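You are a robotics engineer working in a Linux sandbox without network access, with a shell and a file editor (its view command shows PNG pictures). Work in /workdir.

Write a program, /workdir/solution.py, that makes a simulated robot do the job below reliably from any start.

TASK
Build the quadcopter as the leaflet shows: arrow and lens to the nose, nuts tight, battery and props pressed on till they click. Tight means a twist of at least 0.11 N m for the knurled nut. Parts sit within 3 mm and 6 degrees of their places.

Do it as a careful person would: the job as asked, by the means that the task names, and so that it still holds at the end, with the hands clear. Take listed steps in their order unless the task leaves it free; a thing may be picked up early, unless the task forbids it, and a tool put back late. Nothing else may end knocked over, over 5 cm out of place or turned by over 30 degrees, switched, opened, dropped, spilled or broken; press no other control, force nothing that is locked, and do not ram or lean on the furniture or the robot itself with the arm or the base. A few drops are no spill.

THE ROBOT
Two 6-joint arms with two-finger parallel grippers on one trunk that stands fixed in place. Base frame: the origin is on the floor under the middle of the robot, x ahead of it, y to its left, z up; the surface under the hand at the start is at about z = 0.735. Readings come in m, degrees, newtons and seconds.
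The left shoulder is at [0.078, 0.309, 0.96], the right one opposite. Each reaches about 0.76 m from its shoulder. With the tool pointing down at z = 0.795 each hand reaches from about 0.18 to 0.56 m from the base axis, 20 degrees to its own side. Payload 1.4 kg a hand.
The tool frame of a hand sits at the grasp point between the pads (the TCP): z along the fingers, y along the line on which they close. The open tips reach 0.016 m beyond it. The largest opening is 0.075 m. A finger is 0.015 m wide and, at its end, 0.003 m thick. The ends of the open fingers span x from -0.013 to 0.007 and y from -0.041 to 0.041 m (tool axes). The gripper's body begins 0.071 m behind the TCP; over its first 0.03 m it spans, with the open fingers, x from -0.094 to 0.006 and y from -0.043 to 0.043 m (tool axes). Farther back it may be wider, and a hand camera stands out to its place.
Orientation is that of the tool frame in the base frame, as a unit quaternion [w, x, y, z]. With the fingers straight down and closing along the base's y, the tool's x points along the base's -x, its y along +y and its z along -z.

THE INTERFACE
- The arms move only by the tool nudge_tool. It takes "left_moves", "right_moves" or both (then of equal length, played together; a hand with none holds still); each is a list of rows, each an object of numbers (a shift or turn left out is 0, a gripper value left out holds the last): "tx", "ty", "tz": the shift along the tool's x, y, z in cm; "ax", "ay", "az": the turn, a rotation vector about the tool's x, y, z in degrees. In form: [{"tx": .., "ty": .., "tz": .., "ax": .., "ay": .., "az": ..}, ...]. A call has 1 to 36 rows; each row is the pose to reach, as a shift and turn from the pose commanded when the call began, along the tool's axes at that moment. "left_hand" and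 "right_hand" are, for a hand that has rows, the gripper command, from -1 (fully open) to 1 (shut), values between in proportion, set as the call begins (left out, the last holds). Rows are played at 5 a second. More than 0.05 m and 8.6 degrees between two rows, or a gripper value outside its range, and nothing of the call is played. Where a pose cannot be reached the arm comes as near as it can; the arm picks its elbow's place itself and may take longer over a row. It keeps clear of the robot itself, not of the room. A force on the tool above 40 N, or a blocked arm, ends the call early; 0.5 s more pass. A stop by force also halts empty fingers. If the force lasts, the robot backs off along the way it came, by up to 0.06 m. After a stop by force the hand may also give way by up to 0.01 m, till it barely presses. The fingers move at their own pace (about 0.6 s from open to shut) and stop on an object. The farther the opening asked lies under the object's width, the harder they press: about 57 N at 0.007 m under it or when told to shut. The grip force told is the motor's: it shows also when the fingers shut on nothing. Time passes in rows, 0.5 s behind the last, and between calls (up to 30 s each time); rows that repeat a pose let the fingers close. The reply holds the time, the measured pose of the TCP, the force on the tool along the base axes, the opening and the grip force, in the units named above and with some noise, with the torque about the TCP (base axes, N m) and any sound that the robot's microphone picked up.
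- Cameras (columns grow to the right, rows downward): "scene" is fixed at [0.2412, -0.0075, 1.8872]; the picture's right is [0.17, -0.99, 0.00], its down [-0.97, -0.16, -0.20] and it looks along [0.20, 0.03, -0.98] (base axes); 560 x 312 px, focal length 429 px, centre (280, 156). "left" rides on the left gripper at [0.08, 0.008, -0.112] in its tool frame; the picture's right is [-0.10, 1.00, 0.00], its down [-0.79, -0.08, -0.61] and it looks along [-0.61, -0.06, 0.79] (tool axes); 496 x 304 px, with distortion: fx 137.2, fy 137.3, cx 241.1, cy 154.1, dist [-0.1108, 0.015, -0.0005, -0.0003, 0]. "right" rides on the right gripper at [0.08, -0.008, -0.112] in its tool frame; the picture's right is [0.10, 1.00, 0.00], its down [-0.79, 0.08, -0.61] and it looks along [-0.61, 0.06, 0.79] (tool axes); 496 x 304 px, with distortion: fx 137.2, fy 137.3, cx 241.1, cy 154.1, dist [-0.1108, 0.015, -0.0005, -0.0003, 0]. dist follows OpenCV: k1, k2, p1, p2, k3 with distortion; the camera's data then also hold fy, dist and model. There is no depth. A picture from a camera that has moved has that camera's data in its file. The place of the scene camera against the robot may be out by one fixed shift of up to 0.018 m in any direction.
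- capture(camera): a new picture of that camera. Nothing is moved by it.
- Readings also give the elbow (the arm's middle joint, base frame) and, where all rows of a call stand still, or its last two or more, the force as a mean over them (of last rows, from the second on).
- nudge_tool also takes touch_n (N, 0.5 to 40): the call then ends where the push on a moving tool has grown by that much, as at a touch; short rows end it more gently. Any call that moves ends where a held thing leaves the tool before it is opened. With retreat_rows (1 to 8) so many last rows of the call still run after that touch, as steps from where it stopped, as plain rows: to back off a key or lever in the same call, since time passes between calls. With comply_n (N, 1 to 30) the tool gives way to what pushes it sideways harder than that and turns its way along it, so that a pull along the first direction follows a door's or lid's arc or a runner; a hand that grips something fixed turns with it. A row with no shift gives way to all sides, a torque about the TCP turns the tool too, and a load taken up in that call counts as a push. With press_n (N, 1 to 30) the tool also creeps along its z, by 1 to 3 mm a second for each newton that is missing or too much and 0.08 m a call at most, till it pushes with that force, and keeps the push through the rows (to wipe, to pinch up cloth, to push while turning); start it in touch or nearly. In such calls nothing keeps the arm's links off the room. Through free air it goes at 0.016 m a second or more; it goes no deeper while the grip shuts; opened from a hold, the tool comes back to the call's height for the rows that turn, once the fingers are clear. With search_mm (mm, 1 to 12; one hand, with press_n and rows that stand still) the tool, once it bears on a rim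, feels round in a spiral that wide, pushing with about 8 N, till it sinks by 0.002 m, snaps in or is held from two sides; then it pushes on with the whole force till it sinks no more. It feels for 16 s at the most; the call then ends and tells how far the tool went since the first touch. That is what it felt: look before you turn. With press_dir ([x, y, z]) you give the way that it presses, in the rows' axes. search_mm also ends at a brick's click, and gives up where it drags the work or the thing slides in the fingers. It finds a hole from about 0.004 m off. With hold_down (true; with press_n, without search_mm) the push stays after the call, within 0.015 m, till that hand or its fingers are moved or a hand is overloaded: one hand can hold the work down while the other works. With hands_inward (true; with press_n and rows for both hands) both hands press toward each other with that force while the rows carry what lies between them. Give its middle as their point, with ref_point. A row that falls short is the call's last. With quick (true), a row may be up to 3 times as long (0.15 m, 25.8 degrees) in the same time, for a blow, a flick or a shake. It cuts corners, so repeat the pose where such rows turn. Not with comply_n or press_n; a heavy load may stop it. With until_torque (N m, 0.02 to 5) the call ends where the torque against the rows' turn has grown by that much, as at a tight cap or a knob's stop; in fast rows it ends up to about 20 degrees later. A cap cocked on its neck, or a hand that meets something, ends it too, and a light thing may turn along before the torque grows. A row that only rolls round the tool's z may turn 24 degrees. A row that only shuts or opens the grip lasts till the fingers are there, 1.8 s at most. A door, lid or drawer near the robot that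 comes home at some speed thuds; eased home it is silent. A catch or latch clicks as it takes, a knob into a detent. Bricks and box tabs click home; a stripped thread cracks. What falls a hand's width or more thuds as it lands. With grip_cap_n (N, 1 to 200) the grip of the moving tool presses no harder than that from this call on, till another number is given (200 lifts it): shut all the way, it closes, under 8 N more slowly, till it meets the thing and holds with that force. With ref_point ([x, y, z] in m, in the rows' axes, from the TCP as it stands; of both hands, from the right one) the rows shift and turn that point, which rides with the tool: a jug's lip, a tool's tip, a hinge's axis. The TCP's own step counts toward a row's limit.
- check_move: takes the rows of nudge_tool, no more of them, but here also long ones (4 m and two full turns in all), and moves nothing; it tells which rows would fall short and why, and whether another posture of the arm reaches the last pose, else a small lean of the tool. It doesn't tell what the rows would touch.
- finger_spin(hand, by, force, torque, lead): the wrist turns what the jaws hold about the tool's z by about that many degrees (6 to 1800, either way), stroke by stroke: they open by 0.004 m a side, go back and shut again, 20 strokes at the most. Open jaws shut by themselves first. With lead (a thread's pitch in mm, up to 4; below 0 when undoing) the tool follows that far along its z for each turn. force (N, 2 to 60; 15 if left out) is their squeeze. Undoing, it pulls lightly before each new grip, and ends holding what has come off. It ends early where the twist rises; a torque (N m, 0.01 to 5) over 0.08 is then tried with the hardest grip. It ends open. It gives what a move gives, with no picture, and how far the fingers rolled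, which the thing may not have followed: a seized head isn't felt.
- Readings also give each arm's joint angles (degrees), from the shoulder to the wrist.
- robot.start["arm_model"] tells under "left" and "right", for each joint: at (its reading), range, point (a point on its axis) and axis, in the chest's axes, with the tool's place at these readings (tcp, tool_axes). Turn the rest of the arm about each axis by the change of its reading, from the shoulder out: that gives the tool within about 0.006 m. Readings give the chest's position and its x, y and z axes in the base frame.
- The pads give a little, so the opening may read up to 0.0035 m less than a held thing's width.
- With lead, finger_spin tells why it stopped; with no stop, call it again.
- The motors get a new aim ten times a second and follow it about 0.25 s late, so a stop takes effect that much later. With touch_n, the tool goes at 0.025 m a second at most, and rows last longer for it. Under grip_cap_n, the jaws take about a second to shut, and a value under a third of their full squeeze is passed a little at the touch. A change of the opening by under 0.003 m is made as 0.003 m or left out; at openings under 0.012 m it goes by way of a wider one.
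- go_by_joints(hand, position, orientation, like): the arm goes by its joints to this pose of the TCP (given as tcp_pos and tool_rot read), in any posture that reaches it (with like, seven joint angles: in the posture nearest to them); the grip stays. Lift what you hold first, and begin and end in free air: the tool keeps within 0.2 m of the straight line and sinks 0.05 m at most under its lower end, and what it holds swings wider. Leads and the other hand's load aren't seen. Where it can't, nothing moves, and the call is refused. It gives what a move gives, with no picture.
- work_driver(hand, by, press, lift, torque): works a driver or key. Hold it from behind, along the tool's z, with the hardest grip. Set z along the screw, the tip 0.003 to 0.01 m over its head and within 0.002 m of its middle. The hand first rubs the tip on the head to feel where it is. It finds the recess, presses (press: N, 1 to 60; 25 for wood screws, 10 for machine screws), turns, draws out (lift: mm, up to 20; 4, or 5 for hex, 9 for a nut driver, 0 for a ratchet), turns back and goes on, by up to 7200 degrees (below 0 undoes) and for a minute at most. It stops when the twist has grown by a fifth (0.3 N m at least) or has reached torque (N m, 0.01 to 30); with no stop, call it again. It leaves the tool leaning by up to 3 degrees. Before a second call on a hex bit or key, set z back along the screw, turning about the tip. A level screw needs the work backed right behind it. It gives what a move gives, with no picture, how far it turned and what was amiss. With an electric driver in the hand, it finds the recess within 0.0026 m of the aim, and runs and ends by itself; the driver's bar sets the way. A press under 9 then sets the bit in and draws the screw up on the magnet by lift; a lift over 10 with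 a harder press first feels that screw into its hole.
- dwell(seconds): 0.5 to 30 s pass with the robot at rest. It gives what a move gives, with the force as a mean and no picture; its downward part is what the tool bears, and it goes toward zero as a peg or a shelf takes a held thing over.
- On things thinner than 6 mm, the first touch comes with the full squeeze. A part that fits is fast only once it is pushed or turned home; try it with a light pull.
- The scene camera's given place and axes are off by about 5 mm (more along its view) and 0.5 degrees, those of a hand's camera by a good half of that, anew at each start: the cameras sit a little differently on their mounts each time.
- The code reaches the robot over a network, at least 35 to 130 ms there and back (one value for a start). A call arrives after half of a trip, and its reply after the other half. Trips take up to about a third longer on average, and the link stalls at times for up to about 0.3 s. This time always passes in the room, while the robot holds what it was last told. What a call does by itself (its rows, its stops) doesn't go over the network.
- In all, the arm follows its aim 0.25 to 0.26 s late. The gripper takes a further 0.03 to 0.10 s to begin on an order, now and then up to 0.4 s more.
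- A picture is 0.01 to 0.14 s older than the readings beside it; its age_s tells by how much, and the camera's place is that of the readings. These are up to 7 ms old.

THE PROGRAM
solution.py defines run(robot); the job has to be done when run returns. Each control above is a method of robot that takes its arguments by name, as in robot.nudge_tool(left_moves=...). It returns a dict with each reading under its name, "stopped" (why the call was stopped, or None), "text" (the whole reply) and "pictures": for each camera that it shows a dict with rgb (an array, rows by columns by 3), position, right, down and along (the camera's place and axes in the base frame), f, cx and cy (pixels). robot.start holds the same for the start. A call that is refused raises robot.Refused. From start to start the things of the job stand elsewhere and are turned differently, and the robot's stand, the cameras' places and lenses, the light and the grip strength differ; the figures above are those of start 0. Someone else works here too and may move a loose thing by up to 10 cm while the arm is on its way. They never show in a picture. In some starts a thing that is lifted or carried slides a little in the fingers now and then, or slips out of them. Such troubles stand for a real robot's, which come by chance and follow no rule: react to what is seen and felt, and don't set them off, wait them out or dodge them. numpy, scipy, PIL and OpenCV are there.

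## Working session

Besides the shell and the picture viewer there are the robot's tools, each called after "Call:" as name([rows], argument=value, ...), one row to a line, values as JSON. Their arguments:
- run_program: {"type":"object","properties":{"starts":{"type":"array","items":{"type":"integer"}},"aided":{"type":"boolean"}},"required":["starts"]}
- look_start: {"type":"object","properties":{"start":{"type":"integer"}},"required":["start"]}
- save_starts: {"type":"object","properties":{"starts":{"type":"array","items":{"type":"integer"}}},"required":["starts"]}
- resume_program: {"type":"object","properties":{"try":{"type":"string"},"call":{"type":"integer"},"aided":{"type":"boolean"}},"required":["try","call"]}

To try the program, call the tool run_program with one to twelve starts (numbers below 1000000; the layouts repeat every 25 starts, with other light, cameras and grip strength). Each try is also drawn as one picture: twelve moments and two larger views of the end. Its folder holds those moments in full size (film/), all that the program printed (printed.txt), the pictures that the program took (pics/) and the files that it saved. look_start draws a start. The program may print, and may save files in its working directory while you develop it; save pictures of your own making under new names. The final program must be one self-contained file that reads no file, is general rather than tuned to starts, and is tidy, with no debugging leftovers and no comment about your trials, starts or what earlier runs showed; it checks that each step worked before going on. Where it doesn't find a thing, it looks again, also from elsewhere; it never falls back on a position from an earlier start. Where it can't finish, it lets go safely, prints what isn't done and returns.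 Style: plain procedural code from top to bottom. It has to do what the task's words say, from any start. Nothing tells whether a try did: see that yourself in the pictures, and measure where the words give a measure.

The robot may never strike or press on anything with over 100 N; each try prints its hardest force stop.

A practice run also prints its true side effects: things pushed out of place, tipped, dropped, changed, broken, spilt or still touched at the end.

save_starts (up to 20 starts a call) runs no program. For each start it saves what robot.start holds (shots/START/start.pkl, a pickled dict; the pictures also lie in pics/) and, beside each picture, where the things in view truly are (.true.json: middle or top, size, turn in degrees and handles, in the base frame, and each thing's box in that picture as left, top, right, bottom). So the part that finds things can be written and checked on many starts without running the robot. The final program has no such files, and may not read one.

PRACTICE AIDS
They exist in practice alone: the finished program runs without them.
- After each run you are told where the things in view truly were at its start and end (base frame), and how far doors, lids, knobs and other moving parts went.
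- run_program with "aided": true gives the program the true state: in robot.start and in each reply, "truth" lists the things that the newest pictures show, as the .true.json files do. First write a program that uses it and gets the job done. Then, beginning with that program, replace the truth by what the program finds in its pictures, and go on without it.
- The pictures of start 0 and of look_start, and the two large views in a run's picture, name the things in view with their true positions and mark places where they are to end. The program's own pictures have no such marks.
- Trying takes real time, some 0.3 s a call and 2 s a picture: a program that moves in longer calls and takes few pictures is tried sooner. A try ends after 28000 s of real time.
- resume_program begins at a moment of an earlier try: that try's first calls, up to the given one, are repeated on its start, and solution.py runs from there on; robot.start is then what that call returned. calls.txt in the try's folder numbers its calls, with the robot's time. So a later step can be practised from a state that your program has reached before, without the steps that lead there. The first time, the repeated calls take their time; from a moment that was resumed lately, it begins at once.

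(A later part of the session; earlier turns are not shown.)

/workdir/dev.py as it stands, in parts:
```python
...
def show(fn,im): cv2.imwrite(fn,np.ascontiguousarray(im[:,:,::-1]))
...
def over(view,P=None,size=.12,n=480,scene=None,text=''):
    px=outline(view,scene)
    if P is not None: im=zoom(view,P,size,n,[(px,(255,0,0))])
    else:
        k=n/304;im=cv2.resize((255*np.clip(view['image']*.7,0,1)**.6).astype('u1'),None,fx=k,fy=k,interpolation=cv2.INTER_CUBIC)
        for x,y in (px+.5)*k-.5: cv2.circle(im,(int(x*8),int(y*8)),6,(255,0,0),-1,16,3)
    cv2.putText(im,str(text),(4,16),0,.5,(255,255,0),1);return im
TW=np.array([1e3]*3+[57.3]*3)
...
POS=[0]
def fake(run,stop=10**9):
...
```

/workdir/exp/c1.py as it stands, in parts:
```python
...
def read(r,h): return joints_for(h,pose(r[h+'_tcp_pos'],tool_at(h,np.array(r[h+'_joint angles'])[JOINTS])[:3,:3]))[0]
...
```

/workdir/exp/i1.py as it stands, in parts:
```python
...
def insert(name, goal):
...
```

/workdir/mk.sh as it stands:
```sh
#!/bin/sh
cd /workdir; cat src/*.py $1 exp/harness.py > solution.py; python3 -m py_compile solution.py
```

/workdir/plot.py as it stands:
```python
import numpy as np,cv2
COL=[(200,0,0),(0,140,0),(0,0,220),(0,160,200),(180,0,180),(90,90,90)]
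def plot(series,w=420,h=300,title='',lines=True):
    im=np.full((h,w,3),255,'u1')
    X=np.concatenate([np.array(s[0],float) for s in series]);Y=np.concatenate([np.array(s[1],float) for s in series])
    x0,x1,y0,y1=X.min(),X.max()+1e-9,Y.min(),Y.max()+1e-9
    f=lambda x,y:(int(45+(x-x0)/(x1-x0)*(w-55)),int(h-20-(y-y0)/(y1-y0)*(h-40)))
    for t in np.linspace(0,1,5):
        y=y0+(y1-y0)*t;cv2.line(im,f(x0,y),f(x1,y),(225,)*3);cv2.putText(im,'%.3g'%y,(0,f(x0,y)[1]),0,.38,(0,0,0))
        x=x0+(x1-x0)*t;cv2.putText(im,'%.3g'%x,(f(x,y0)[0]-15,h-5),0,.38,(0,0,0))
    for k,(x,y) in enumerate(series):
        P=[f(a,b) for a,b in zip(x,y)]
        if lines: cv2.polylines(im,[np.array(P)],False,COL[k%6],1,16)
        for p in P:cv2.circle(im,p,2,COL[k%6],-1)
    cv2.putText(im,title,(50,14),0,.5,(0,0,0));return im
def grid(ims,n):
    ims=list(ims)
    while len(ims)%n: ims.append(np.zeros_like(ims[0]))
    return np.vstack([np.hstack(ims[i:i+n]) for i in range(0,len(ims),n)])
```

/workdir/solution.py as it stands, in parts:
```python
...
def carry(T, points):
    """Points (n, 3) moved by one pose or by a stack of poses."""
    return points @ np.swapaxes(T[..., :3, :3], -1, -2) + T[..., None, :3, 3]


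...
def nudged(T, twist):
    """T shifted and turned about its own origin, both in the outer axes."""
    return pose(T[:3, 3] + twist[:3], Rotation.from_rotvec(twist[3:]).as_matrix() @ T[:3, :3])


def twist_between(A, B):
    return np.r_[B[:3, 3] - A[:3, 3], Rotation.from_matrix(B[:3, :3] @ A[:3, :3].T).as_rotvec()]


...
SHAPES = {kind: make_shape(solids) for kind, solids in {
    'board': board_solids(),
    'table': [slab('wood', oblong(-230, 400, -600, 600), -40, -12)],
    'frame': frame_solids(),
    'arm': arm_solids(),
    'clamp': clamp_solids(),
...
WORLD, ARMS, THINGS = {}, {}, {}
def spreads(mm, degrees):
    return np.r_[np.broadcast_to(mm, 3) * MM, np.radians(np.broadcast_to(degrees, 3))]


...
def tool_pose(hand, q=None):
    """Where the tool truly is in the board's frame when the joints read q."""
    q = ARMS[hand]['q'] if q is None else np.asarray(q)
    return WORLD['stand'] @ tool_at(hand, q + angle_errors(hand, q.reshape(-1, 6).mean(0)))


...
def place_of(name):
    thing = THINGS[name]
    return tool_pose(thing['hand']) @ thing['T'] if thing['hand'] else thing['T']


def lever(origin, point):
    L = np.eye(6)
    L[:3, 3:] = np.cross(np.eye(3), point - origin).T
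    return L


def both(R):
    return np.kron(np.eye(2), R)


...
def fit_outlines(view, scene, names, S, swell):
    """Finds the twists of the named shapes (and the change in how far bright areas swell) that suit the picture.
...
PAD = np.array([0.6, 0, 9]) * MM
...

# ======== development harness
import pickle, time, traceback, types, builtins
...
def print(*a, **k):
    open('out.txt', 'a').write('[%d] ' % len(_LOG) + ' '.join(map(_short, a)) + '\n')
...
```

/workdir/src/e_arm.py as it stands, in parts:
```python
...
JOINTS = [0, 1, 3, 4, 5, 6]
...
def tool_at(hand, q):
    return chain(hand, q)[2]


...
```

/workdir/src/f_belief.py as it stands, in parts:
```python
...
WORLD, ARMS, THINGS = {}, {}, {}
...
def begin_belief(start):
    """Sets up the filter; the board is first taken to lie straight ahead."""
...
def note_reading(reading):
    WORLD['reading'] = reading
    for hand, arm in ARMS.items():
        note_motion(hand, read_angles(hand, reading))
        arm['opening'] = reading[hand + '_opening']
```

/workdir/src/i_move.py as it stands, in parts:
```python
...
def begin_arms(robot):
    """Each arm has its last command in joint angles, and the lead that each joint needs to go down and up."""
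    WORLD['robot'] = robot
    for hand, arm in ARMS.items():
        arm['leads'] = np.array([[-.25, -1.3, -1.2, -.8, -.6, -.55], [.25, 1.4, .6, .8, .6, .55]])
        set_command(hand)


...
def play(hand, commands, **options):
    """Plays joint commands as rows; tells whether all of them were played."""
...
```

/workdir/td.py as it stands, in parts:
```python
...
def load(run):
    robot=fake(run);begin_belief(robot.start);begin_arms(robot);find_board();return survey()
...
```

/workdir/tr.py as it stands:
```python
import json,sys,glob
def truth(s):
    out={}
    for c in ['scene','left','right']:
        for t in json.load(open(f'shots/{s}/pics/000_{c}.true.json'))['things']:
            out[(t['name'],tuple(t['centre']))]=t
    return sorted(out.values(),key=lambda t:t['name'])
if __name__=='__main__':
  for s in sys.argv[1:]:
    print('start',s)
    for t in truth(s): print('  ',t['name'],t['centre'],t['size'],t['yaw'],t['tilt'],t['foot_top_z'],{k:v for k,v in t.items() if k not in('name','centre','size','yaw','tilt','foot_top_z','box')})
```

View /workdir/v/a.png

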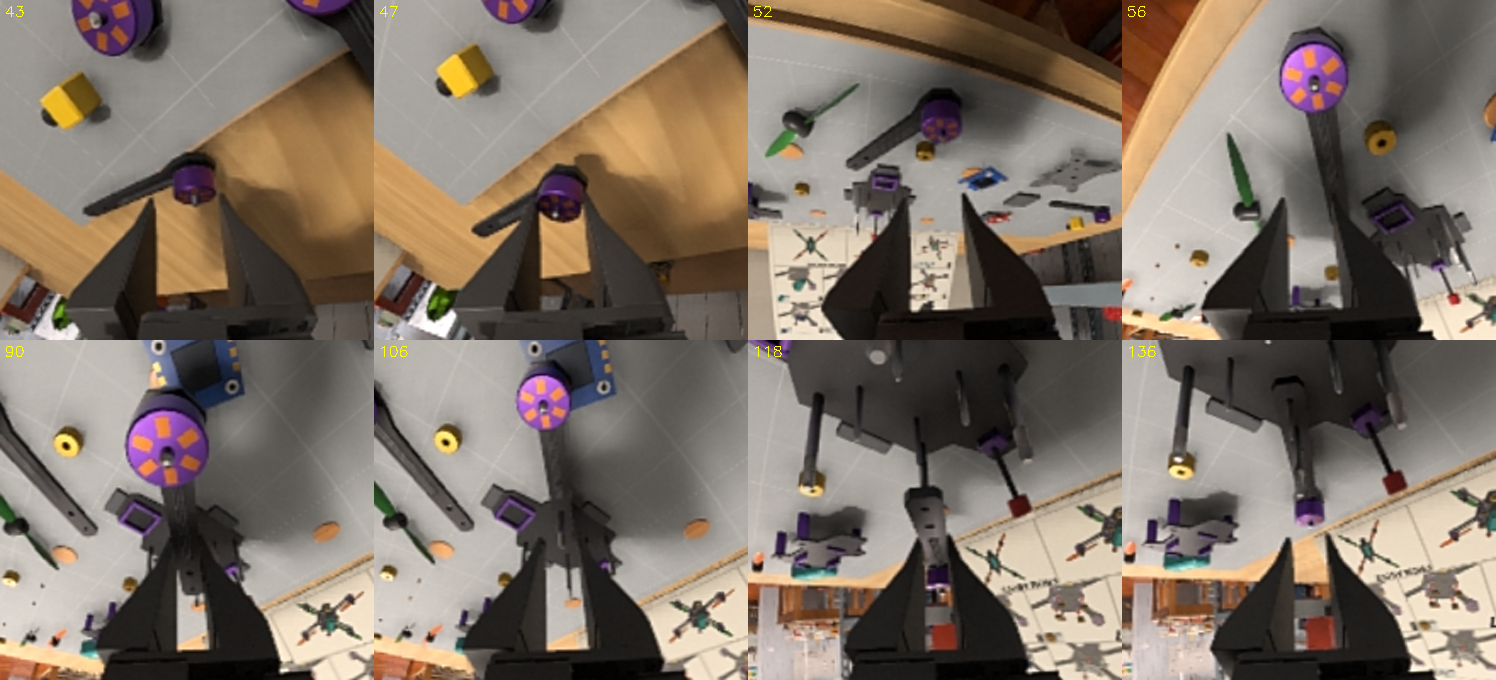

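```bash
cd /workdir && cat >> dev.py <<'E'
def replay(run,stop):
    """re-run that try's own solution.py on its log up to a call; gives its globals"""
    src=open(f'/workdir/runs/{run}/solution.py').read().split('# ======== development harness')[0]
    g={'print':lambda *a,**k:None,'TW':TW};exec(src,g)
    try: g['run'](fake(run,stop))
    except End as e: print(e)
    for k in('WORLD','ARMS','THINGS'): globals()[k].clear();globals()[k].update(g[k])
    return g
E
cat > t2.py <<'E'
exec(open("td.py").read())
replay('013_start28',47)
v=WORLD['views'][-1];n='arm 1';T0=place_of(n);tool=tool_pose('left')
res=[]
piv=carry(tool,PAD[None])[0]
for name,axis in (('closing',tool[:3,1]),('motor',T0[:3,2])):
  for a in range(-60,61,10):
    T=nudged(T0,lever(piv,T0[:3,3])@np.r_[0,0,0,axis*np.radians(a)])
    sc=dict(v['scene']);sc[n]=(SHAPES['arm'],T)
    L=lever(piv,T[:3,3]);S=np.eye(7)*.01;S[:6,:6]=L@np.diag(spreads(2,5)**2)@L.T
    f=fit_outlines(v,sc,[n],S,0);res.append((f[3][0],name,a,nudged(T,f[0][:6])))
res.sort(key=lambda r:-r[0])
for r in res[:4]: print(r[:3],'in part axes',both(T0[:3,:3].T)@twist_between(T0,r[3])*TW)
print('closing axis in part',T0[:3,:3].T@tool[:3,1],'approach',T0[:3,:3].T@tool[:3,2])
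sc[n]=(SHAPES['arm'],res[0][3])
show('v/a.png',np.hstack([over(v,piv,.16),over(v,piv,.16,scene=sc)]))
E
python3 t2.py
```

```text
end
(np.float64(0.8751262268921766), 'closing', -10) in part axes [  0.57 -26.38   2.87 -23.04   0.2   10.22]
(np.float64(0.8732248186811367), 'closing', -30) in part axes [ -1.24 -28.     2.08 -25.7    0.49   9.7 ]
(np.float64(0.8666571655937999), 'closing', -20) in part axes [  0.04 -26.89   2.64 -24.38   0.28  10.09]
(np.float64(0.8575163058084461), 'motor', 10) in part axes [  1.01 -26.09   2.98 -21.55   0.31  10.6 ]
closing axis in part [ 0.87 -0.5  -0.  ] approach [-0.29 -0.5  -0.81]
```

View /workdir/v/a.png

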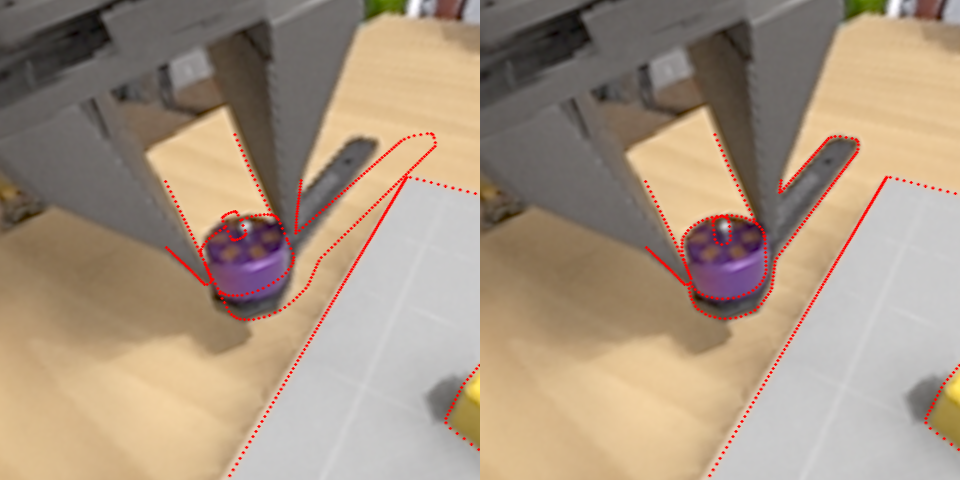

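```bash
cd /workdir && cat > t2.py <<'E'
exec(open("td.py").read())
def trace(run):
    src=open(f'/workdir/runs/{run}/solution.py').read().split('# ======== development harness')[0]
    g={'print':lambda *a,**k:None,'TW':TW};exec(src,g);rec=[];f0=g['follow']
    def follow(hand,path,trust=.4,**o):
        arm=g['ARMS'][hand];q0=arm['q'].copy();c,way,end=g['commands_along'](hand,path);L=arm['leads'].copy();c0=arm['command'].copy()
        r=f0(hand,path,trust,**o)
        rec.append(dict(call=POS[0],hand=hand,q0=q0,q=arm['q'].copy(),way=way,end=end,path=np.array(path),cmds=np.array(c),c0=c0,leads=L,held=g['held_by'](hand),who=sys._getframe(1).f_code.co_name,F=g['felt_force'](hand)))
        return r
    g['follow']=follow
    try: g['run'](fake(run))
    except End as e: print(e)
    return rec
R={r:trace(r) for r in('013_start11','013_start22','013_start28')}
pickle.dump(R,open('trace.pkl','wb'))
f=lambda v:' '.join('%6.2f'%x for x in v)
for r in R['013_start11']:
    if 39<r['call']<83 or 139<r['call']<160: print(r['call'],r['who'][:7].ljust(7),'H' if r['held'] else ' ','want',f(r['end']-r['q0']),'| miss',f(r['q']-r['end']),'| lead',f(r['cmds'][-1]-r['q']))
E
python3 t2.py
```

```text
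40 travel    want   7.48  39.86 -51.89   8.37  -3.69 -13.10 | miss  -0.14  -0.28   0.95  -0.44   0.10   0.00 | lead   0.18   1.55  -1.32   0.82  -0.85  -0.88
42 descend   want   0.00   3.20   2.86  -6.16  -0.95   0.00 | miss  -0.13  -0.36   0.25  -0.12  -0.24   0.02 | lead   0.03   1.75   0.32  -0.51  -0.55  -0.08
44 descend   want   0.16   2.62   1.39  -4.00   0.58   0.00 | miss  -0.12   0.04  -0.32   0.50  -0.13   0.03 | lead   0.22   1.49   0.79  -1.09   0.67  -0.09
46 take    H want   0.00  -3.55  -2.96   6.51   0.00   0.00 | miss  -0.09   0.52   0.38  -0.10   0.00   0.01 | lead  -0.01  -1.78  -1.08   0.66  -0.08  -0.07
48 travel  H want  59.39  12.48 -34.62  29.65  -5.06 -55.58 | miss   0.24   0.24  -0.74   0.18  -0.08  -0.21 | lead  -0.14   1.28  -0.11   0.42  -0.61  -0.68
50 descend H want  -0.45   0.26   4.72  -5.14  -0.51   0.34 | miss  -0.01  -0.28   1.59  -0.74   0.04   0.03 | lead  -0.29  -1.18  -1.00  -0.04  -0.70   0.73
52 shift_j H want   0.00   0.00   0.00  -0.90  -0.07   0.00 | miss  -0.02   0.40  -0.71   0.88   0.46   0.05 | lead  -0.13  -0.43   0.57  -1.36  -1.12  -0.07
53 shift_j H want   0.00   0.00   0.00  -0.36  -0.50   0.00 | miss  -0.01  -0.14   0.31  -0.61   0.60  -0.01 | lead  -0.14   0.11  -0.45   1.14  -1.26  -0.01
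54 shift_j H want   0.00   0.00   0.00   0.38  -0.63   0.00 | miss  -0.00  -0.01   0.01  -0.88   0.83  -0.00 | lead  -0.15  -0.01  -0.15   1.56  -1.64  -0.02
55 shift_j H want   0.00   0.00   0.00   0.87  -0.84   0.00 | miss  -0.03  -0.25   0.47  -0.18   0.43  -0.03 | lead  -0.12   0.23  -0.61   1.06  -1.44   0.01
56 shift_j H want   0.00   0.00   0.00  -0.16  -0.52   0.00 | miss  -0.03   0.13  -1.00   0.74   0.31  -0.03 | lead  -0.12  -0.15   0.86   0.19  -1.43   0.00
57 shift_j H want   0.00   0.00   0.00   0.00  -0.38   0.00 | miss  -0.01   0.02  -0.56   0.45  -0.22  -0.01 | lead  -0.14  -0.04   0.43  -0.32  -0.98  -0.02
58 shift_j H want   0.00   0.00   0.00   0.00   0.21   0.00 | miss  -0.02  -0.29  -0.48   0.35  -0.20   0.08 | lead  -0.12   0.26   0.34  -0.22  -0.94  -0.10
59 shift_j H want   0.00   0.00   0.00   0.00   0.13   0.00 | miss  -0.06  -0.12   0.32   0.21  -0.24  -0.06 | lead  -0.09   0.09  -0.46  -0.08  -0.85   0.04
60 insert  H want   0.00   1.96   0.00   0.00   0.00   0.00 | miss   0.08  -0.62  -0.42   0.55   0.01   0.08 | lead  -0.23   2.04   0.28  -0.42  -0.28  -0.11
62 insert  H want   0.00  -0.80   0.00   0.00   0.00   0.00 | miss  -0.06   0.78  -0.45   0.57  -0.13   0.04 | lead  -0.09  -2.25   0.31  -0.44  -0.14  -0.07
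63 shift_j H want   0.00   0.00   0.00  -1.33   0.00   0.00 | miss  -0.01   0.16  -0.02  -0.11  -0.00  -0.01 | lead  -0.14  -0.18  -0.12  -0.37  -0.28  -0.01
64 shift_j H want   0.00   0.00   0.00   0.12   0.00   0.00 | miss  -0.01  -0.05   0.12   0.41  -0.00  -0.01 | lead  -0.14   0.03  -0.26   0.33  -0.28  -0.01
65 shift_j H want   0.00   0.00   0.00  -0.49   0.00   0.00 | miss   0.01  -0.17  -0.06   0.12   0.00   0.01 | lead  -0.16   0.14  -0.08   0.52  -0.28  -0.03
66 shift_j H want   0.00   0.00   0.00  -0.08   0.00   0.00 | miss  -0.05   0.19  -0.02   0.32  -0.00  -0.05 | lead  -0.10  -0.22  -0.12   0.29  -0.27   0.03
67 shift_j H want   0.00   0.00   0.00  -0.29  -0.12   0.00 | miss   0.01  -0.08   0.04   0.30  -0.07   0.01 | lead  -0.16   0.06  -0.18   0.23  -1.03  -0.03
68 shift_j H want   0.00   0.00   0.00  -0.33   0.09   0.00 | miss   0.04  -0.02   0.10  -0.34  -0.19   0.03 | lead  -0.18  -0.01  -0.24   0.79  -0.88  -0.05
69 shift_j H want   0.00   0.00   0.00   0.25   0.29   0.00 | miss  -0.04  -0.13   0.50  -0.14   0.52   0.06 | lead  -0.11   0.11  -0.64   0.67  -1.54  -0.08
70 shift_j H want   0.00   0.00   0.00  -0.22  -0.61  -0.35 | miss  -0.02  -0.38   0.25  -0.14   0.01  -0.08 | lead  -0.13   0.36  -0.39   0.72  -1.16   0.84
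71 insert  H want   0.00   0.79   0.00   0.00   0.00   0.00 | miss   0.01  -0.57   0.17   0.10   0.00   0.01 | lead  -0.16   1.99  -0.31  -0.03  -0.31  -0.02
73 insert  H want   0.00  -0.80   0.00   0.00   0.00   0.00 | miss  -0.05   1.18  -0.93   0.44  -0.23  -0.04 | lead  -0.10  -2.65   0.79  -0.36  -0.08   0.03
74 shift_j H want   0.00   0.00   0.00  -0.20   0.00   0.00 | miss   0.01   0.00  -0.61   0.70   0.00   0.01 | lead  -0.16  -0.03   0.47  -0.09  -0.31  -0.03
75 shift_j H want   0.00   0.00   0.00  -0.26   0.00   0.00 | miss  -0.01  -0.18   0.11   0.13  -0.00  -0.01 | lead  -0.14   0.15  -0.25   0.30  -0.31  -0.00
76 shift_j H want   0.00   0.00   0.00  -0.21   0.00   0.00 | miss   0.01   0.14  -1.40   0.67   0.00   0.01 | lead  -0.16  -0.16   1.26  -0.27  -0.31  -0.02
77 shift_j H want   0.00   0.00   0.00   0.35   0.00   0.00 | miss  -0.06  -0.15  -0.05   0.03   0.00   0.04 | lead  -0.09   0.13  -0.09   0.20  -0.31  -0.06
78 shift_j H want   0.00   0.00   0.00   0.00  -0.17   0.00 | miss  -0.03  -0.34  -0.18  -0.08  -0.23  -0.03 | lead  -0.12   0.32   0.04  -0.04  -0.92   0.02
79 shift_j H want   0.00   0.00   0.00   0.25   0.16   0.00 | miss  -0.01  -0.36   0.36  -0.35  -0.26  -0.01 | lead  -0.14   0.33  -0.50   0.57  -0.84  -0.00
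80 shift_j H want   0.00   0.00   0.00   0.10   0.24   0.00 | miss  -0.02   0.51  -0.15   0.15  -0.14  -0.02 | lead  -0.13  -0.53   0.01   0.07  -0.96   0.01
81 shift_j H want   0.00   0.00   0.00  -0.06   0.09   0.00 | miss  -0.02   0.20  -0.28  -0.05  -0.30  -0.02 | lead  -0.13  -0.23   0.14   0.24  -0.77   0.01
82 insert  H want   0.00   2.13   0.00   0.00   0.00   0.00 | miss   0.05   0.03  -0.03  -0.14   0.01   0.05 | lead  -0.20   1.39  -0.11   0.02  -0.23  -0.06
140 travel    want -18.13 -41.52  67.51 -16.74  10.23 -63.37 | miss  -0.11  -0.45   0.28  -0.16  -0.03  -0.08 | lead  -0.18  -1.09   0.53  -0.61   0.88  -0.69
142 descend   want   0.00   7.99   2.58 -10.27   0.35   0.00 | miss   0.16  -0.21   0.62   0.05   0.06   0.11 | lead  -0.29   1.41   0.08  -0.76   0.79  -0.10
144 descend   want  -0.18   5.85   0.18  -6.42  -0.18   0.00 | miss  -0.16  -0.18   0.19   0.60  -0.24  -0.09 | lead  -0.08   1.47   0.26  -1.32  -0.71   0.09
146 take    H want   0.00  -8.48  -2.38  10.87   0.00   0.00 | miss  -0.05  -0.23  -0.04  -0.22  -0.00  -0.05 | lead  -0.08  -1.13  -1.10   1.28  -0.04   0.06
148 travel  H want  19.59  53.08 -99.84  42.03  -0.15 -25.31 | miss  -0.27   0.38  -0.15   0.49  -0.51   0.01 | lead   0.25   0.97  -0.98   0.65  -0.43  -0.74
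150 descend H want   0.63   0.65   3.07  -4.72   0.61   0.00 | miss  -0.11   0.84  -0.50   1.13   0.63   0.10 | lead   0.20   0.37   0.88  -2.10   0.22  -0.10
152 shift_j H want   0.00   0.00   0.00  -1.61  -0.75   0.00 | miss  -0.07   0.51  -0.99   0.80   0.35   0.12 | lead  -0.01  -0.54   0.74  -2.08  -1.30  -0.11
153 shift_j H want   0.00   0.00   0.00   0.00  -0.57   0.00 | miss  -0.01  -0.08   0.06  -0.18   0.06  -0.11 | lead  -0.07   0.05  -0.30  -0.09  -1.01   0.12
154 shift_j H want   0.00   0.00   0.00   0.09  -0.09   0.00 | miss  -0.04  -0.26   0.01   0.06  -0.21  -0.04 | lead  -0.04   0.23  -0.26   0.89  -0.74   0.04
155 shift_j H want   0.00   0.00   0.00  -0.06   0.10   0.00 | miss  -0.00  -0.03  -0.36   0.85  -0.40  -0.00 | lead  -0.08  -0.00   0.11   0.09  -0.49   0.01
156 shift_j H want   0.00   0.00   0.00  -0.57   0.40   0.00 | miss  -0.01  -0.12  -0.37  -0.24  -0.10  -0.01 | lead  -0.07   0.09   0.12   0.98  -0.69   0.02
157 shift_j H want   0.00   0.00   0.00   0.53   0.07   0.00 | miss  -0.02   0.03   0.10  -0.06  -0.27  -0.02 | lead  -0.06  -0.06  -0.35   0.86  -0.49   0.02
158 shift_j H want   0.00   0.00   0.00   0.00   0.22   0.00 | miss  -0.01   0.06  -0.22  -0.13  -0.31   0.09 | lead  -0.07  -0.09  -0.03  -0.20  -0.39  -0.08
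159 shift_j H want   0.00   0.00   0.00   0.28   0.27   0.00 | miss   0.03  -0.12   0.28   0.25  -0.08  -0.07 | lead  -0.11   0.09  -0.53   0.56  -0.54   0.08
```

```bash
cd /workdir && cat > t2.py <<'E'
exec(open("td.py").read())
R=pickle.load(open('trace.pkl','rb'));log=fake('013_start11').log
f=lambda v:' '.join('%7.2f'%x for x in v)
for r in R['013_start11']:
    if 49<r['call']<60 or 72<r['call']<79:
        x=log[r['call']-1][2];print(r['call'],f(np.array(x['left_joint angles'])[JOINTS]),'|',f(r['q']),'| cmd',f(r['cmds'][-1]),x['left_tcp_pos'],x['time_s'],len(log[r['call']-1][1]['left_moves']),r['F'])
print(log[75][1])
E
python3 t2.py
```

```text
50   46.70   63.80   41.90   69.90   76.90  -87.90 |   46.74   63.68   42.24   69.67   76.90  -87.86 | cmd   46.45   62.50   41.24   69.63   76.20  -87.13 [0.4242, -0.0795, 0.8222] 118.9 9 [-0.29 -0.4  -1.  ]
52   46.70   63.40   42.90   69.10   77.40  -87.90 |   46.73   63.42   42.89   69.08   77.40  -87.87 | cmd   46.60   62.99   43.46   67.72   76.28  -87.94 [0.4255, -0.0786, 0.8217] 121.6 9 [ 2.1  -2.92  3.84]
53   46.70   63.30   43.20   68.10   77.50  -87.90 |   46.72   63.28   43.20   68.11   77.50  -87.88 | cmd   46.58   63.39   42.76   69.25   76.24  -87.89 [0.4279, -0.0806, 0.8218] 124.0 9 [ 0.57 -1.61  0.61]
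54   46.70   63.30   43.20   67.60   77.70  -87.90 |   46.72   63.26   43.21   67.62   77.70  -87.88 | cmd   46.57   63.25   43.06   69.18   76.06  -87.90 [0.4298, -0.0817, 0.8221] 126.4 9 [ 1.15 -1.71  1.52]
55   46.70   63.10   43.50   68.40   77.30  -87.90 |   46.69   63.01   43.69   68.31   77.30  -87.91 | cmd   46.57   63.24   43.07   69.37   75.86  -87.90 [0.4261, -0.0791, 0.8218] 128.4 7 [-1.78  0.92 -0.73]
56   46.70   63.00   43.00   68.70   77.10  -87.90 |   46.66   63.14   42.69   68.89   77.10  -87.94 | cmd   46.54   62.99   43.55   69.07   75.66  -87.93 [0.427, -0.0806, 0.8252] 130.7 9 [-1.1   0.01  0.18]
57   46.70   63.00   42.50   69.10   76.50  -87.90 |   46.66   63.16   42.12   69.33   76.50  -87.94 | cmd   46.51   63.11   42.55   69.01   75.52  -87.96 [0.4261, -0.0822, 0.8275] 133.1 9 [ 1.21  0.18 -0.48]
58   46.60   62.80   41.80   69.60   76.50  -87.90 |   46.63   62.87   41.64   69.68   76.50  -87.87 | cmd   46.51   63.13   41.98   69.46   75.56  -87.96 [0.4271, -0.0829, 0.8322] 135.5 9 [-1.37  1.22 -0.83]
59   46.60   62.70   42.10   69.80   76.40  -87.90 |   46.57   62.75   41.97   69.89   76.40  -87.93 | cmd   46.48   62.85   41.50   69.81   75.54  -87.89 [0.4259, -0.0813, 0.8316] 137.9 9 [-2.47  0.33 -1.74]
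73   46.50   62.80   44.10   68.30   76.20  -88.40 |   46.47   62.88   44.01   68.33   76.20  -88.43 | cmd   46.37   60.23   44.80   67.97   76.11  -88.40 [0.4246, -0.0794, 0.8214] 165.1 6 [-1.28 -0.39 -1.32]
74   46.50   62.90   43.40   68.80   76.20  -88.40 |   46.48   62.88   43.40   68.83   76.20  -88.42 | cmd   46.32   62.85   43.87   68.74   75.89  -88.44 [0.4249, -0.0799, 0.8241] 167.5 9 [ 1.69 -0.72  0.33]
75   46.50   62.70   43.60   68.60   76.20  -88.40 |   46.48   62.70   43.50   68.70   76.20  -88.43 | cmd   46.34   62.85   43.26   69.00   75.89  -88.43 [0.4253, -0.0802, 0.8252] 169.9 9 [-1.87  2.02 -0.54]
76   46.50   62.80   42.20   69.10   76.20  -88.40 |   46.49   62.84   42.10   69.16   76.20  -88.41 | cmd   46.33   62.68   43.36   68.89   75.89  -88.44 [0.4279, -0.0831, 0.8305] 172.5 9 [ 1.69 -1.22 -0.17]
77   46.40   62.50   42.40   69.40   76.20  -88.40 |   46.43   62.69   42.05   69.55   76.20  -88.37 | cmd   46.34   62.82   41.96   69.75   75.89  -88.42 [0.4275, -0.0819, 0.8319] 174.9 9 [ 0.59 -0.71 -0.09]
78   46.40   62.40   41.70   69.60   75.80  -88.40 |   46.40   62.35   41.88   69.47   75.80  -88.40 | cmd   46.28   62.67   41.91   69.43   74.88  -88.38 [0.4281, -0.0839, 0.8358] 177.3 9 [-0.4  -0.3  -0.41]
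{'left_moves': [{'tx': -0.04440328444925076, 'ty': 0.8710291415711113, 'tz': -0.11638145275381095, 'ax': -2.029229154641842, 'ay': -0.055388350959218395, 'az': 0.5103712204976117}, {'tx': -0.04440328444925076, 'ty': 0.8710291415711113, 'tz': -0.11638145275381095, 'ax': -2.029229154641842, 'ay': -0.055388350959218395, 'az': 0.5103712204976117}, {'tx': -0.025696755829185403, 'ty': 0.28868286764338613, 'tz': -0.10518665921611658, 'ax': -0.7134084734367085, 'ay': -0.01948255813224915, 'az': 0.17942019209227184}, {'tx': -0.019652353853685106, 'ty': 0.07408731486743814, 'tz': -0.10443681910426994, 'ax': -0.22868047860262428, 'ay': -0.006255418840905174, 'az': 0.057502950447382954}, {'tx': -0.014064631599328137, 'ty': -0.14051927186379265, 'tz': -0.10550387966320462, 'ax': 0.25604751626860717, 'ay': 0.006971720644905011, 'az': -0.06441429102871084}, {'tx': -0.014064631599328137, 'ty': -0.14051927186379265, 'tz': -0.10550387966320462, 'ax': 0.25604751626860717, 'ay': 0.006971720644905011, 'az': -0.06441429102871084}, {'tx': -0.014064631599328137, 'ty': -0.14051927186379265, 'tz': -0.10550387966320462, 'ax': 0.25604751626860717, 'ay': 0.006971720644905011, 'az': -0.06441429102871084}, {'tx': -0.018826911137817537, 'ty': 0.04345839377500327, 'tz': -0.10447796167212253, 'ax': -0.15949882704468799, 'ay': -0.004367606791754369, 'az': 0.04010260177094446}, {'tx': -0.018826911137817537, 'ty': 0.04345839377500327, 'tz': -0.10447796167212253, 'ax': -0.15949882704468799, 'ay': -0.004367606791754369, 'az': 0.04010260177094446}]}
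```

```bash
cd /workdir && cat > exp/j1.py <<'E'
def jump(hand,q):
    T=tool_at(hand,q);x,y,z,w=Rotation.from_matrix(T[:3,:3]).as_quat().tolist()
    note_reading(WORLD['robot'].go_by_joints(hand=hand,position=T[:3,3].tolist(),orientation=[w,x,y,z],like=np.insert(q,2,0).tolist()));ARMS[hand]['command']=np.array(q)
def run(robot):
    begin_belief(robot.start);begin_arms(robot);h='left';rec=[]
    q0=np.array([40,52,42,69,76,-60.])
    def note(tag):
        r=WORLD['reading'];rec.append((tag,ARMS[h]['command'].copy(),ARMS[h]['q'].copy(),np.array(r[h+'_joint angles'])[JOINTS],r[h+'_wrist_force'],r[h+'_ft_torque'],r['time_s']))
    for j,s in ((3,.15),(2,.2),(1,.25)):
        for how in 'nj':
            jump(h,q0);note('x')
            for k in list(range(1,15))+list(range(13,-8,-1)):
                q=q0.copy();q[j]+=k*s
                play(h,[q]) if how=='n' else jump(h,q)
                note(how+str(j))
    for how in 'nj':
        jump(h,q0);note('x')
        for k in (2,0,2,0,-2,0,2,-2,0):
            q=q0.copy();q[3]+=k
            for i in range(2):
                play(h,[q]) if how=='n' else jump(h,q)
                note(how+'s')
    pickle.dump(rec,open('rec.pkl','wb'))
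E
./mk.sh exp/j1.py; cat plot.py
```

```text
import numpy as np,cv2
COL=[(200,0,0),(0,140,0),(0,0,220),(0,160,200),(180,0,180),(90,90,90)]
def plot(series,w=420,h=300,title='',lines=True):
    im=np.full((h,w,3),255,'u1')
    X=np.concatenate([np.array(s[0],float) for s in series]);Y=np.concatenate([np.array(s[1],float) for s in series])
    x0,x1,y0,y1=X.min(),X.max()+1e-9,Y.min(),Y.max()+1e-9
    f=lambda x,y:(int(45+(x-x0)/(x1-x0)*(w-55)),int(h-20-(y-y0)/(y1-y0)*(h-40)))
    for t in np.linspace(0,1,5):
        y=y0+(y1-y0)*t;cv2.line(im,f(x0,y),f(x1,y),(225,)*3);cv2.putText(im,'%.3g'%y,(0,f(x0,y)[1]),0,.38,(0,0,0))
        x=x0+(x1-x0)*t;cv2.putText(im,'%.3g'%x,(f(x,y0)[0]-15,h-5),0,.38,(0,0,0))
    for k,(x,y) in enumerate(series):
        P=[f(a,b) for a,b in zip(x,y)]
        if lines: cv2.polylines(im,[np.array(P)],False,COL[k%6],1,16)
        for p in P:cv2.circle(im,p,2,COL[k%6],-1)
    cv2.putText(im,title,(50,14),0,.5,(0,0,0));return im
def grid(ims,n):
    ims=list(ims)
    while len(ims)%n: ims.append(np.zeros_like(ims[0]))
    return np.vstack([np.hstack(ims[i:i+n]) for i in range(0,len(ims),n)])
```

Call:
run_program(starts=[11])

```text
start 11: the program ran to its end; ended at 205 s after 256 calls; force stops 0; side effects: none; picture: runs/014_start11/film.png
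truly, at the start (base frame, m): motor arm middle [0.305, 0.305, 0.762], turned 90.0 degrees; motor arm middle [0.367, 0.305, 0.762], turned 90.0 degrees; motor arm middle [0.457, 0.282, 0.762], turned -130.0 degrees; motor arm middle [0.548, 0.393, 0.762], turned -20.0 degrees; arm clamp plate middle [0.335, 0.18, 0.757], turned -90.0 degrees; motor driver board middle [0.349, 0.059, 0.751], turned 28.0 degrees; autopilot board middle [0.515, 0.18, 0.757], turned -90.0 degrees; nose camera middle [0.538, 0.24, 0.758], turned -6.0 degrees; top deck middle [0.542, -0.23, 0.766], turned -90.0 degrees; knurled nut middle [0.354, -0.15, 0.753], turned 104.0 degrees; knurled nut middle [0.267, 0.03, 0.753], turned -158.0 degrees; knurled nut middle [0.266, -0.105, 0.753], turned -19.0 degrees; clip-in battery middle [0.505, -0.353, 0.761], turned 31.0 degrees; orange push-on prop middle [0.3, -0.375, 0.757], turned -90.0 degrees; green push-on prop middle [0.393, -0.253, 0.754], turned -22.0 degrees; orange push-on prop middle [0.348, -0.4, 0.754], turned 88.0 degrees
truly, at the end (base frame, m): motor arm middle [0.305, 0.305, 0.762], turned 90.0 degrees; motor arm middle [0.367, 0.305, 0.762], turned 90.0 degrees; motor arm middle [0.457, 0.282, 0.762], turned -130.0 degrees; motor arm middle [0.548, 0.393, 0.762], turned -20.0 degrees; arm clamp plate middle [0.335, 0.18, 0.757], turned -90.0 degrees; motor driver board middle [0.349, 0.059, 0.751], turned 28.0 degrees; autopilot board middle [0.515, 0.18, 0.757], turned -90.0 degrees; nose camera middle [0.538, 0.24, 0.758], turned -6.0 degrees; top deck middle [0.542, -0.23, 0.766], turned -90.0 degrees; knurled nut middle [0.354, -0.15, 0.753], turned 104.0 degrees; knurled nut middle [0.267, 0.03, 0.753], turned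 -158.0 degrees; knurled nut middle [0.266, -0.105, 0.753], turned -19.0 degrees; clip-in battery middle [0.505, -0.353, 0.761], turned 31.0 degrees; orange push-on prop middle [0.3, -0.375, 0.757], turned -90.0 degrees; green push-on prop middle [0.393, -0.253, 0.754], turned -22.0 degrees; orange push-on prop middle [0.348, -0.4, 0.754], turned 88.0 degrees
```

```bash
cd /workdir && cat > t2.py <<'E'
exec(open("dev.py").read())
rec=pickle.load(open('runs/014_start11/rec.pkl','rb'));q0=np.array([40,52,42,69,76,-60.]);ims=[]
for tag in ('n3','n2','n1','ns','j3','j2','j1','js'):
    r=[x for x in rec if x[0]==tag];n=range(len(r));j=3 if tag[1]=='s' else int(tag[1])
    ims.append(plot([(n,[x[2][k]-q0[k] for x in r]) for k in(1,2,3)]+[(n,[x[1][j]-q0[j] for x in r])],380,330,tag+' dt %.2f'%np.diff([x[6] for x in r]).mean()))
show('v/a.png',grid(ims,4))
E
python3 t2.py; tail -1 runs/014_start11/out.txt
```

```text
[256] real 148 s cpu 1 s
```

View /workdir/v/a.png

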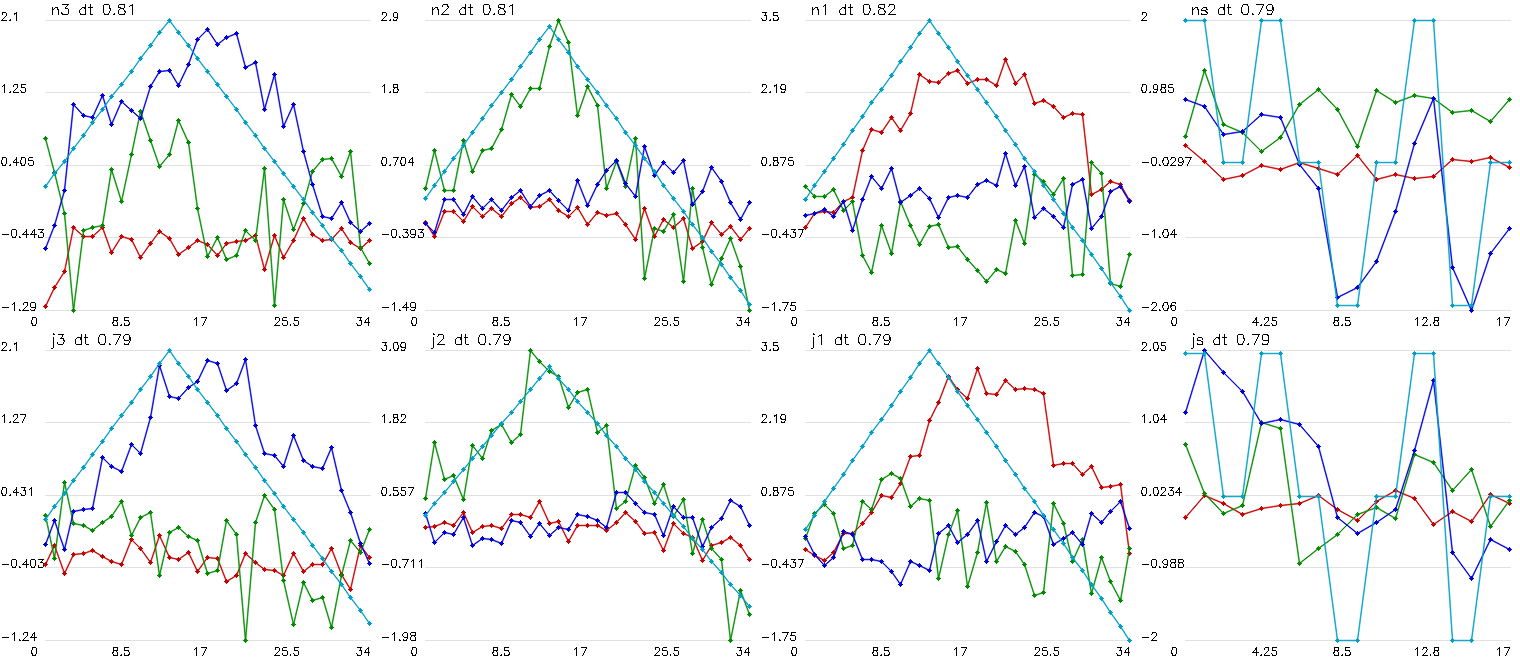

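```bash
cd /workdir && python3 - <<'E'
s=open('exp/j1.py').read()
s=s[:s.index('    for j,s in')]+'''    for i,q in enumerate(([40,52,35,69,76,-60.],[40,50,42,69,76,-60.],[40,45,55,69,76,-60.],[40,35,70,69,76,-60.],[40,25,90,60,76,-60.],[40,55,42,35,90,0.])):
        jump(h,np.array(q))
        for k in range(12): note_reading(robot.dwell(seconds=.5));note('d%d'%i)
        for k in range(12): play(h,[np.array(q)]);note('d%d'%i)
    pickle.dump(rec,open('rec.pkl','wb'))
'''
open('exp/j2.py','w').write(s)
E
./mk.sh exp/j2.py
```

```text
(no output)
```

Call:
run_program(starts=[11,28])

```text
start 11: the program ran to its end; ended at 119 s after 128 calls; force stops 0; side effects: none; picture: runs/015_start11/film.png
truly, at the start (base frame, m): motor arm middle [0.305, 0.305, 0.762], turned 90.0 degrees; motor arm middle [0.367, 0.305, 0.762], turned 90.0 degrees; motor arm middle [0.457, 0.282, 0.762], turned -130.0 degrees; motor arm middle [0.548, 0.393, 0.762], turned -20.0 degrees; arm clamp plate middle [0.335, 0.18, 0.757], turned -90.0 degrees; motor driver board middle [0.349, 0.059, 0.751], turned 28.0 degrees; autopilot board middle [0.515, 0.18, 0.757], turned -90.0 degrees; nose camera middle [0.538, 0.24, 0.758], turned -6.0 degrees; top deck middle [0.542, -0.23, 0.766], turned -90.0 degrees; knurled nut middle [0.354, -0.15, 0.753], turned 104.0 degrees; knurled nut middle [0.267, 0.03, 0.753], turned -158.0 degrees; knurled nut middle [0.266, -0.105, 0.753], turned -19.0 degrees; clip-in battery middle [0.505, -0.353, 0.761], turned 31.0 degrees; orange push-on prop middle [0.3, -0.375, 0.757], turned -90.0 degrees; green push-on prop middle [0.393, -0.253, 0.754], turned -22.0 degrees; orange push-on prop middle [0.348, -0.4, 0.754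], turned 88.0 degrees
truly, at the end (base frame, m): motor arm middle [0.305, 0.305, 0.762], turned 90.0 degrees; motor arm middle [0.367, 0.305, 0.762], turned 90.0 degrees; motor arm middle [0.457, 0.282, 0.762], turned -130.0 degrees; motor arm middle [0.548, 0.393, 0.762], turned -20.0 degrees; arm clamp plate middle [0.335, 0.18, 0.757], turned -90.0 degrees; motor driver board middle [0.349, 0.059, 0.751], turned 28.0 degrees; autopilot board middle [0.515, 0.18, 0.757], turned -90.0 degrees; nose camera middle [0.538, 0.24, 0.758], turned -6.0 degrees; top deck middle [0.542, -0.23, 0.766], turned -90.0 degrees; knurled nut middle [0.354, -0.15, 0.753], turned 104.0 degrees; knurled nut middle [0.267, 0.03, 0.753], turned -158.0 degrees; knurled nut middle [0.266, -0.105, 0.753], turned -19.0 degrees; clip-in battery middle [0.505, -0.353, 0.761], turned 31.0 degrees; orange push-on prop middle [0.3, -0.375, 0.757], turned -90.0 degrees; green push-on prop middle [0.393, -0.253, 0.754], turned -22.0 degrees; orange push-on prop middle [0.348, -0.4, 0.754], turned 88.0 degrees
[:3,3].tolist(),orientation=[w,x,y,z],like=np.insert(q,2,0).tolist()));ARMS[hand]['command']=np.array(q)
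                 ~~~~~~~~~~~~~~~~~~~~~~~~~~~^^^^^^^^^^^^^^^^^^^^^^^^^^^^^^^^^^^^^^^^^^^^^^^^^^^^^^^^^^^^^^^^^^^^^^^^^^^^^^^^^^^^^^^^^^
  File "solution.py", line 1660, in call
    try: r = getattr(robot, name)(**kw)
             ~~~~~~~~~~~~~~~~~~~~^^^^^^
           ~~~~~~~~~~~~^^
Refused: it found no way there; nothing moved

start 28: the program ran to its end; ended at 2 s after 3 calls; force stops 0; side effects: none; picture: runs/015_start28/film.png
truly, at the start (base frame, m): motor arm middle [0.373, 0.47, 0.762], turned -96.0 degrees; motor arm middle [0.458, 0.55, 0.762], turned -82.0 degrees; motor arm middle [0.529, 0.405, 0.762], turned 90.0 degrees; motor arm middle [0.622, 0.536, 0.761], turned 169.0 degrees; arm clamp plate middle [0.435, 0.28, 0.757], turned -90.0 degrees; motor driver board middle [0.485, 0.19, 0.753], turned 149.0 degrees; autopilot board middle [0.605, 0.289, 0.756], turned 118.0 degrees; nose camera middle [0.591, 0.459, 0.758], turned 74.0 degrees; top deck middle [0.593, -0.105, 0.766], turned 168.0 degrees; knurled nut middle [0.449, -0.368, 0.753], turned -106.0 degrees; knurled nut middle [0.439, -0.093, 0.753], turned -116.0 degrees; clip-in battery middle [0.613, -0.238, 0.761], turned 152.0 degrees; orange push-on prop middle [0.4, -0.275, 0.757], turned -90.0 degrees; green push-on prop middle [0.497, -0.297, 0.754], turned 83.0 degrees; orange push-on prop middle [0.538, -0.275, 0.757], turned -90.0 degrees; green push-on prop middle [0.43, 0.003, 0.754], turned -41.0 degrees
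truly, at the end (base frame, m): motor arm middle [0.373, 0.47, 0.762], turned -96.0 degrees; motor arm middle [0.458, 0.55, 0.762], turned -82.0 degrees; motor arm middle [0.529, 0.405, 0.762], turned 90.0 degrees; motor arm middle [0.622, 0.536, 0.761], turned 169.0 degrees; arm clamp plate middle [0.435, 0.28, 0.757], turned -90.0 degrees; motor driver board middle [0.485, 0.19, 0.753], turned 149.0 degrees; autopilot board middle [0.605, 0.289, 0.756], turned 118.0 degrees; nose camera middle [0.591, 0.459, 0.758], turned 74.0 degrees; top deck middle [0.593, -0.105, 0.766], turned 168.0 degrees; knurled nut middle [0.449, -0.368, 0.753], turned -106.0 degrees; knurled nut middle [0.439, -0.093, 0.753], turned -116.0 degrees; clip-in battery middle [0.613, -0.238, 0.761], turned 152.0 degrees; orange push-on prop middle [0.4, -0.275, 0.757], turned -90.0 degrees; green push-on prop middle [0.497, -0.297, 0.754], turned 83.0 degrees; orange push-on prop middle [0.538, -0.275, 0.757], turned -90.0 degrees; green push-on prop middle [0.43, 0.003, 0.754], turned -41.0 degrees
[:3,3].tolist(),orientation=[w,x,y,z],like=np.insert(q,2,0).tolist()));ARMS[hand]['command']=np.array(q)
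                 ~~~~~~~~~~~~~~~~~~~~~~~~~~~^^^^^^^^^^^^^^^^^^^^^^^^^^^^^^^^^^^^^^^^^^^^^^^^^^^^^^^^^^^^^^^^^^^^^^^^^^^^^^^^^^^^^^^^^^
  File "solution.py", line 1660, in call
    try: r = getattr(robot, name)(**kw)
             ~~~~~~~~~~~~~~~~~~~~^^^^^^
           ~~~~~~~~~~~~^^
Refused: it found no way there; nothing moved
```

```bash
cd /workdir && cat > t2.py <<'E'
exec(open("dev.py").read())
ims=[]
for s in (11,28):
  rec=pickle.load(open(f'runs/015_start{s}/rec.pkl','rb'))
  for i in range(6):
    r=[x for x in rec if x[0]=='d%d'%i];n=range(len(r))
    ims.append(plot([(n,[x[2][k]-x[1][k] for x in r]) for k in(1,2,3,4)],260,300,str(r[0][1][1:4])))
show('v/a.png',grid(ims,6))
E
python3 t2.py
```

```text
Traceback (most recent call last):
  File "/workdir/t2.py", line 4, in <module>
    rec=pickle.load(open(f'runs/015_start{s}/rec.pkl','rb'))
                    ~~~~^^^^^^^^^^^^^^^^^^^^^^^^^^^^^^^^^^^
FileNotFoundError: [Errno 2] No such file or directory: 'runs/015_start11/rec.pkl'
```

View /workdir/v/a.png

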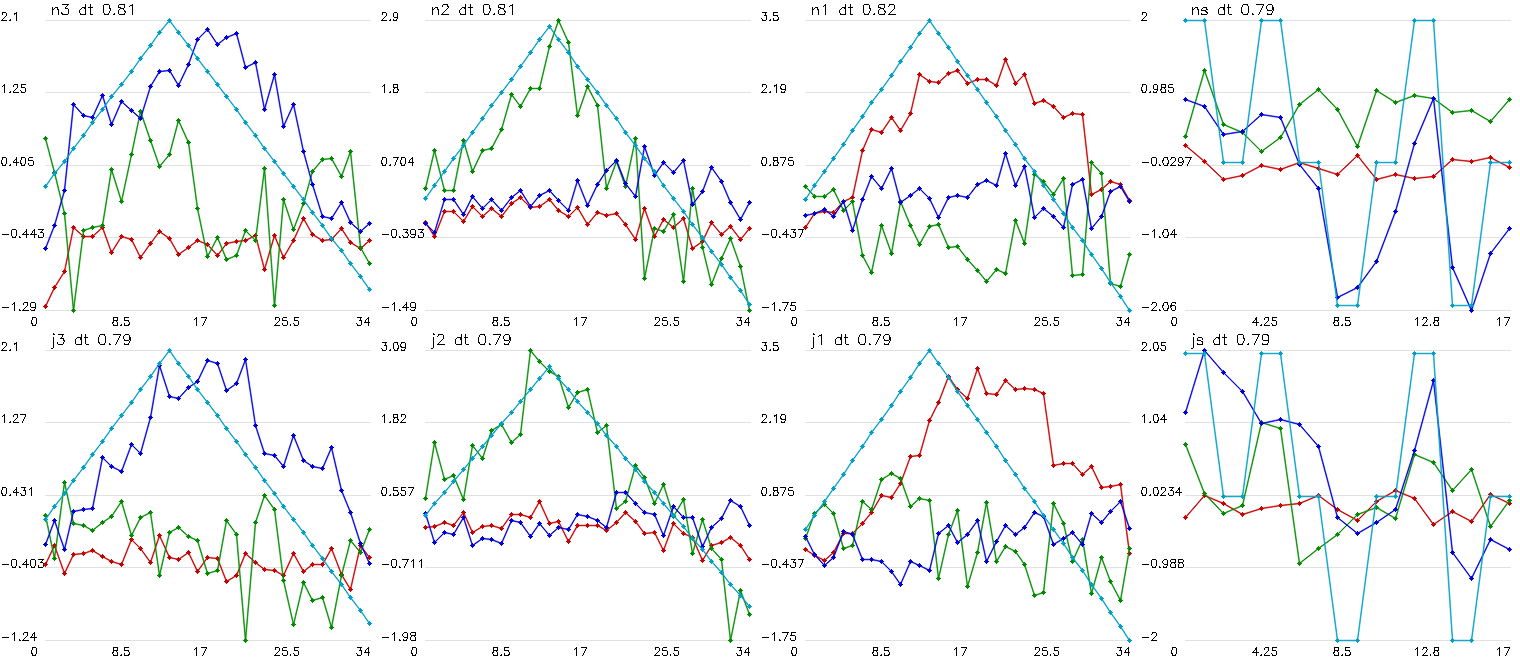

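```bash
cd /workdir && cat > t2.py <<'E'
exec(open("dev.py").read())
log=fake('015_start11').log[2:];ims=[];im2=[]
for i in range(5):
    r=[x[2] for x in log[25*i:25*i+25]];n=range(len(r));q0=np.array(log[25*i][1]['like'])[JOINTS]
    Q=np.array([np.array(x['left_joint angles'])[JOINTS] for x in r])-q0;P=np.array([x['left_tcp_pos'] for x in r])*1e3
    ims.append(plot([(n,Q[:,k]) for k in(1,2,3,4)],300,300,str(q0[1:4])))
    im2.append(plot([(n,P[:,k]-P[:,k].mean()) for k in range(3)],300,300,'tcp'))
show('v/a.png',grid(ims+im2,5))
E
python3 t2.py
```

```text
(no output)
```

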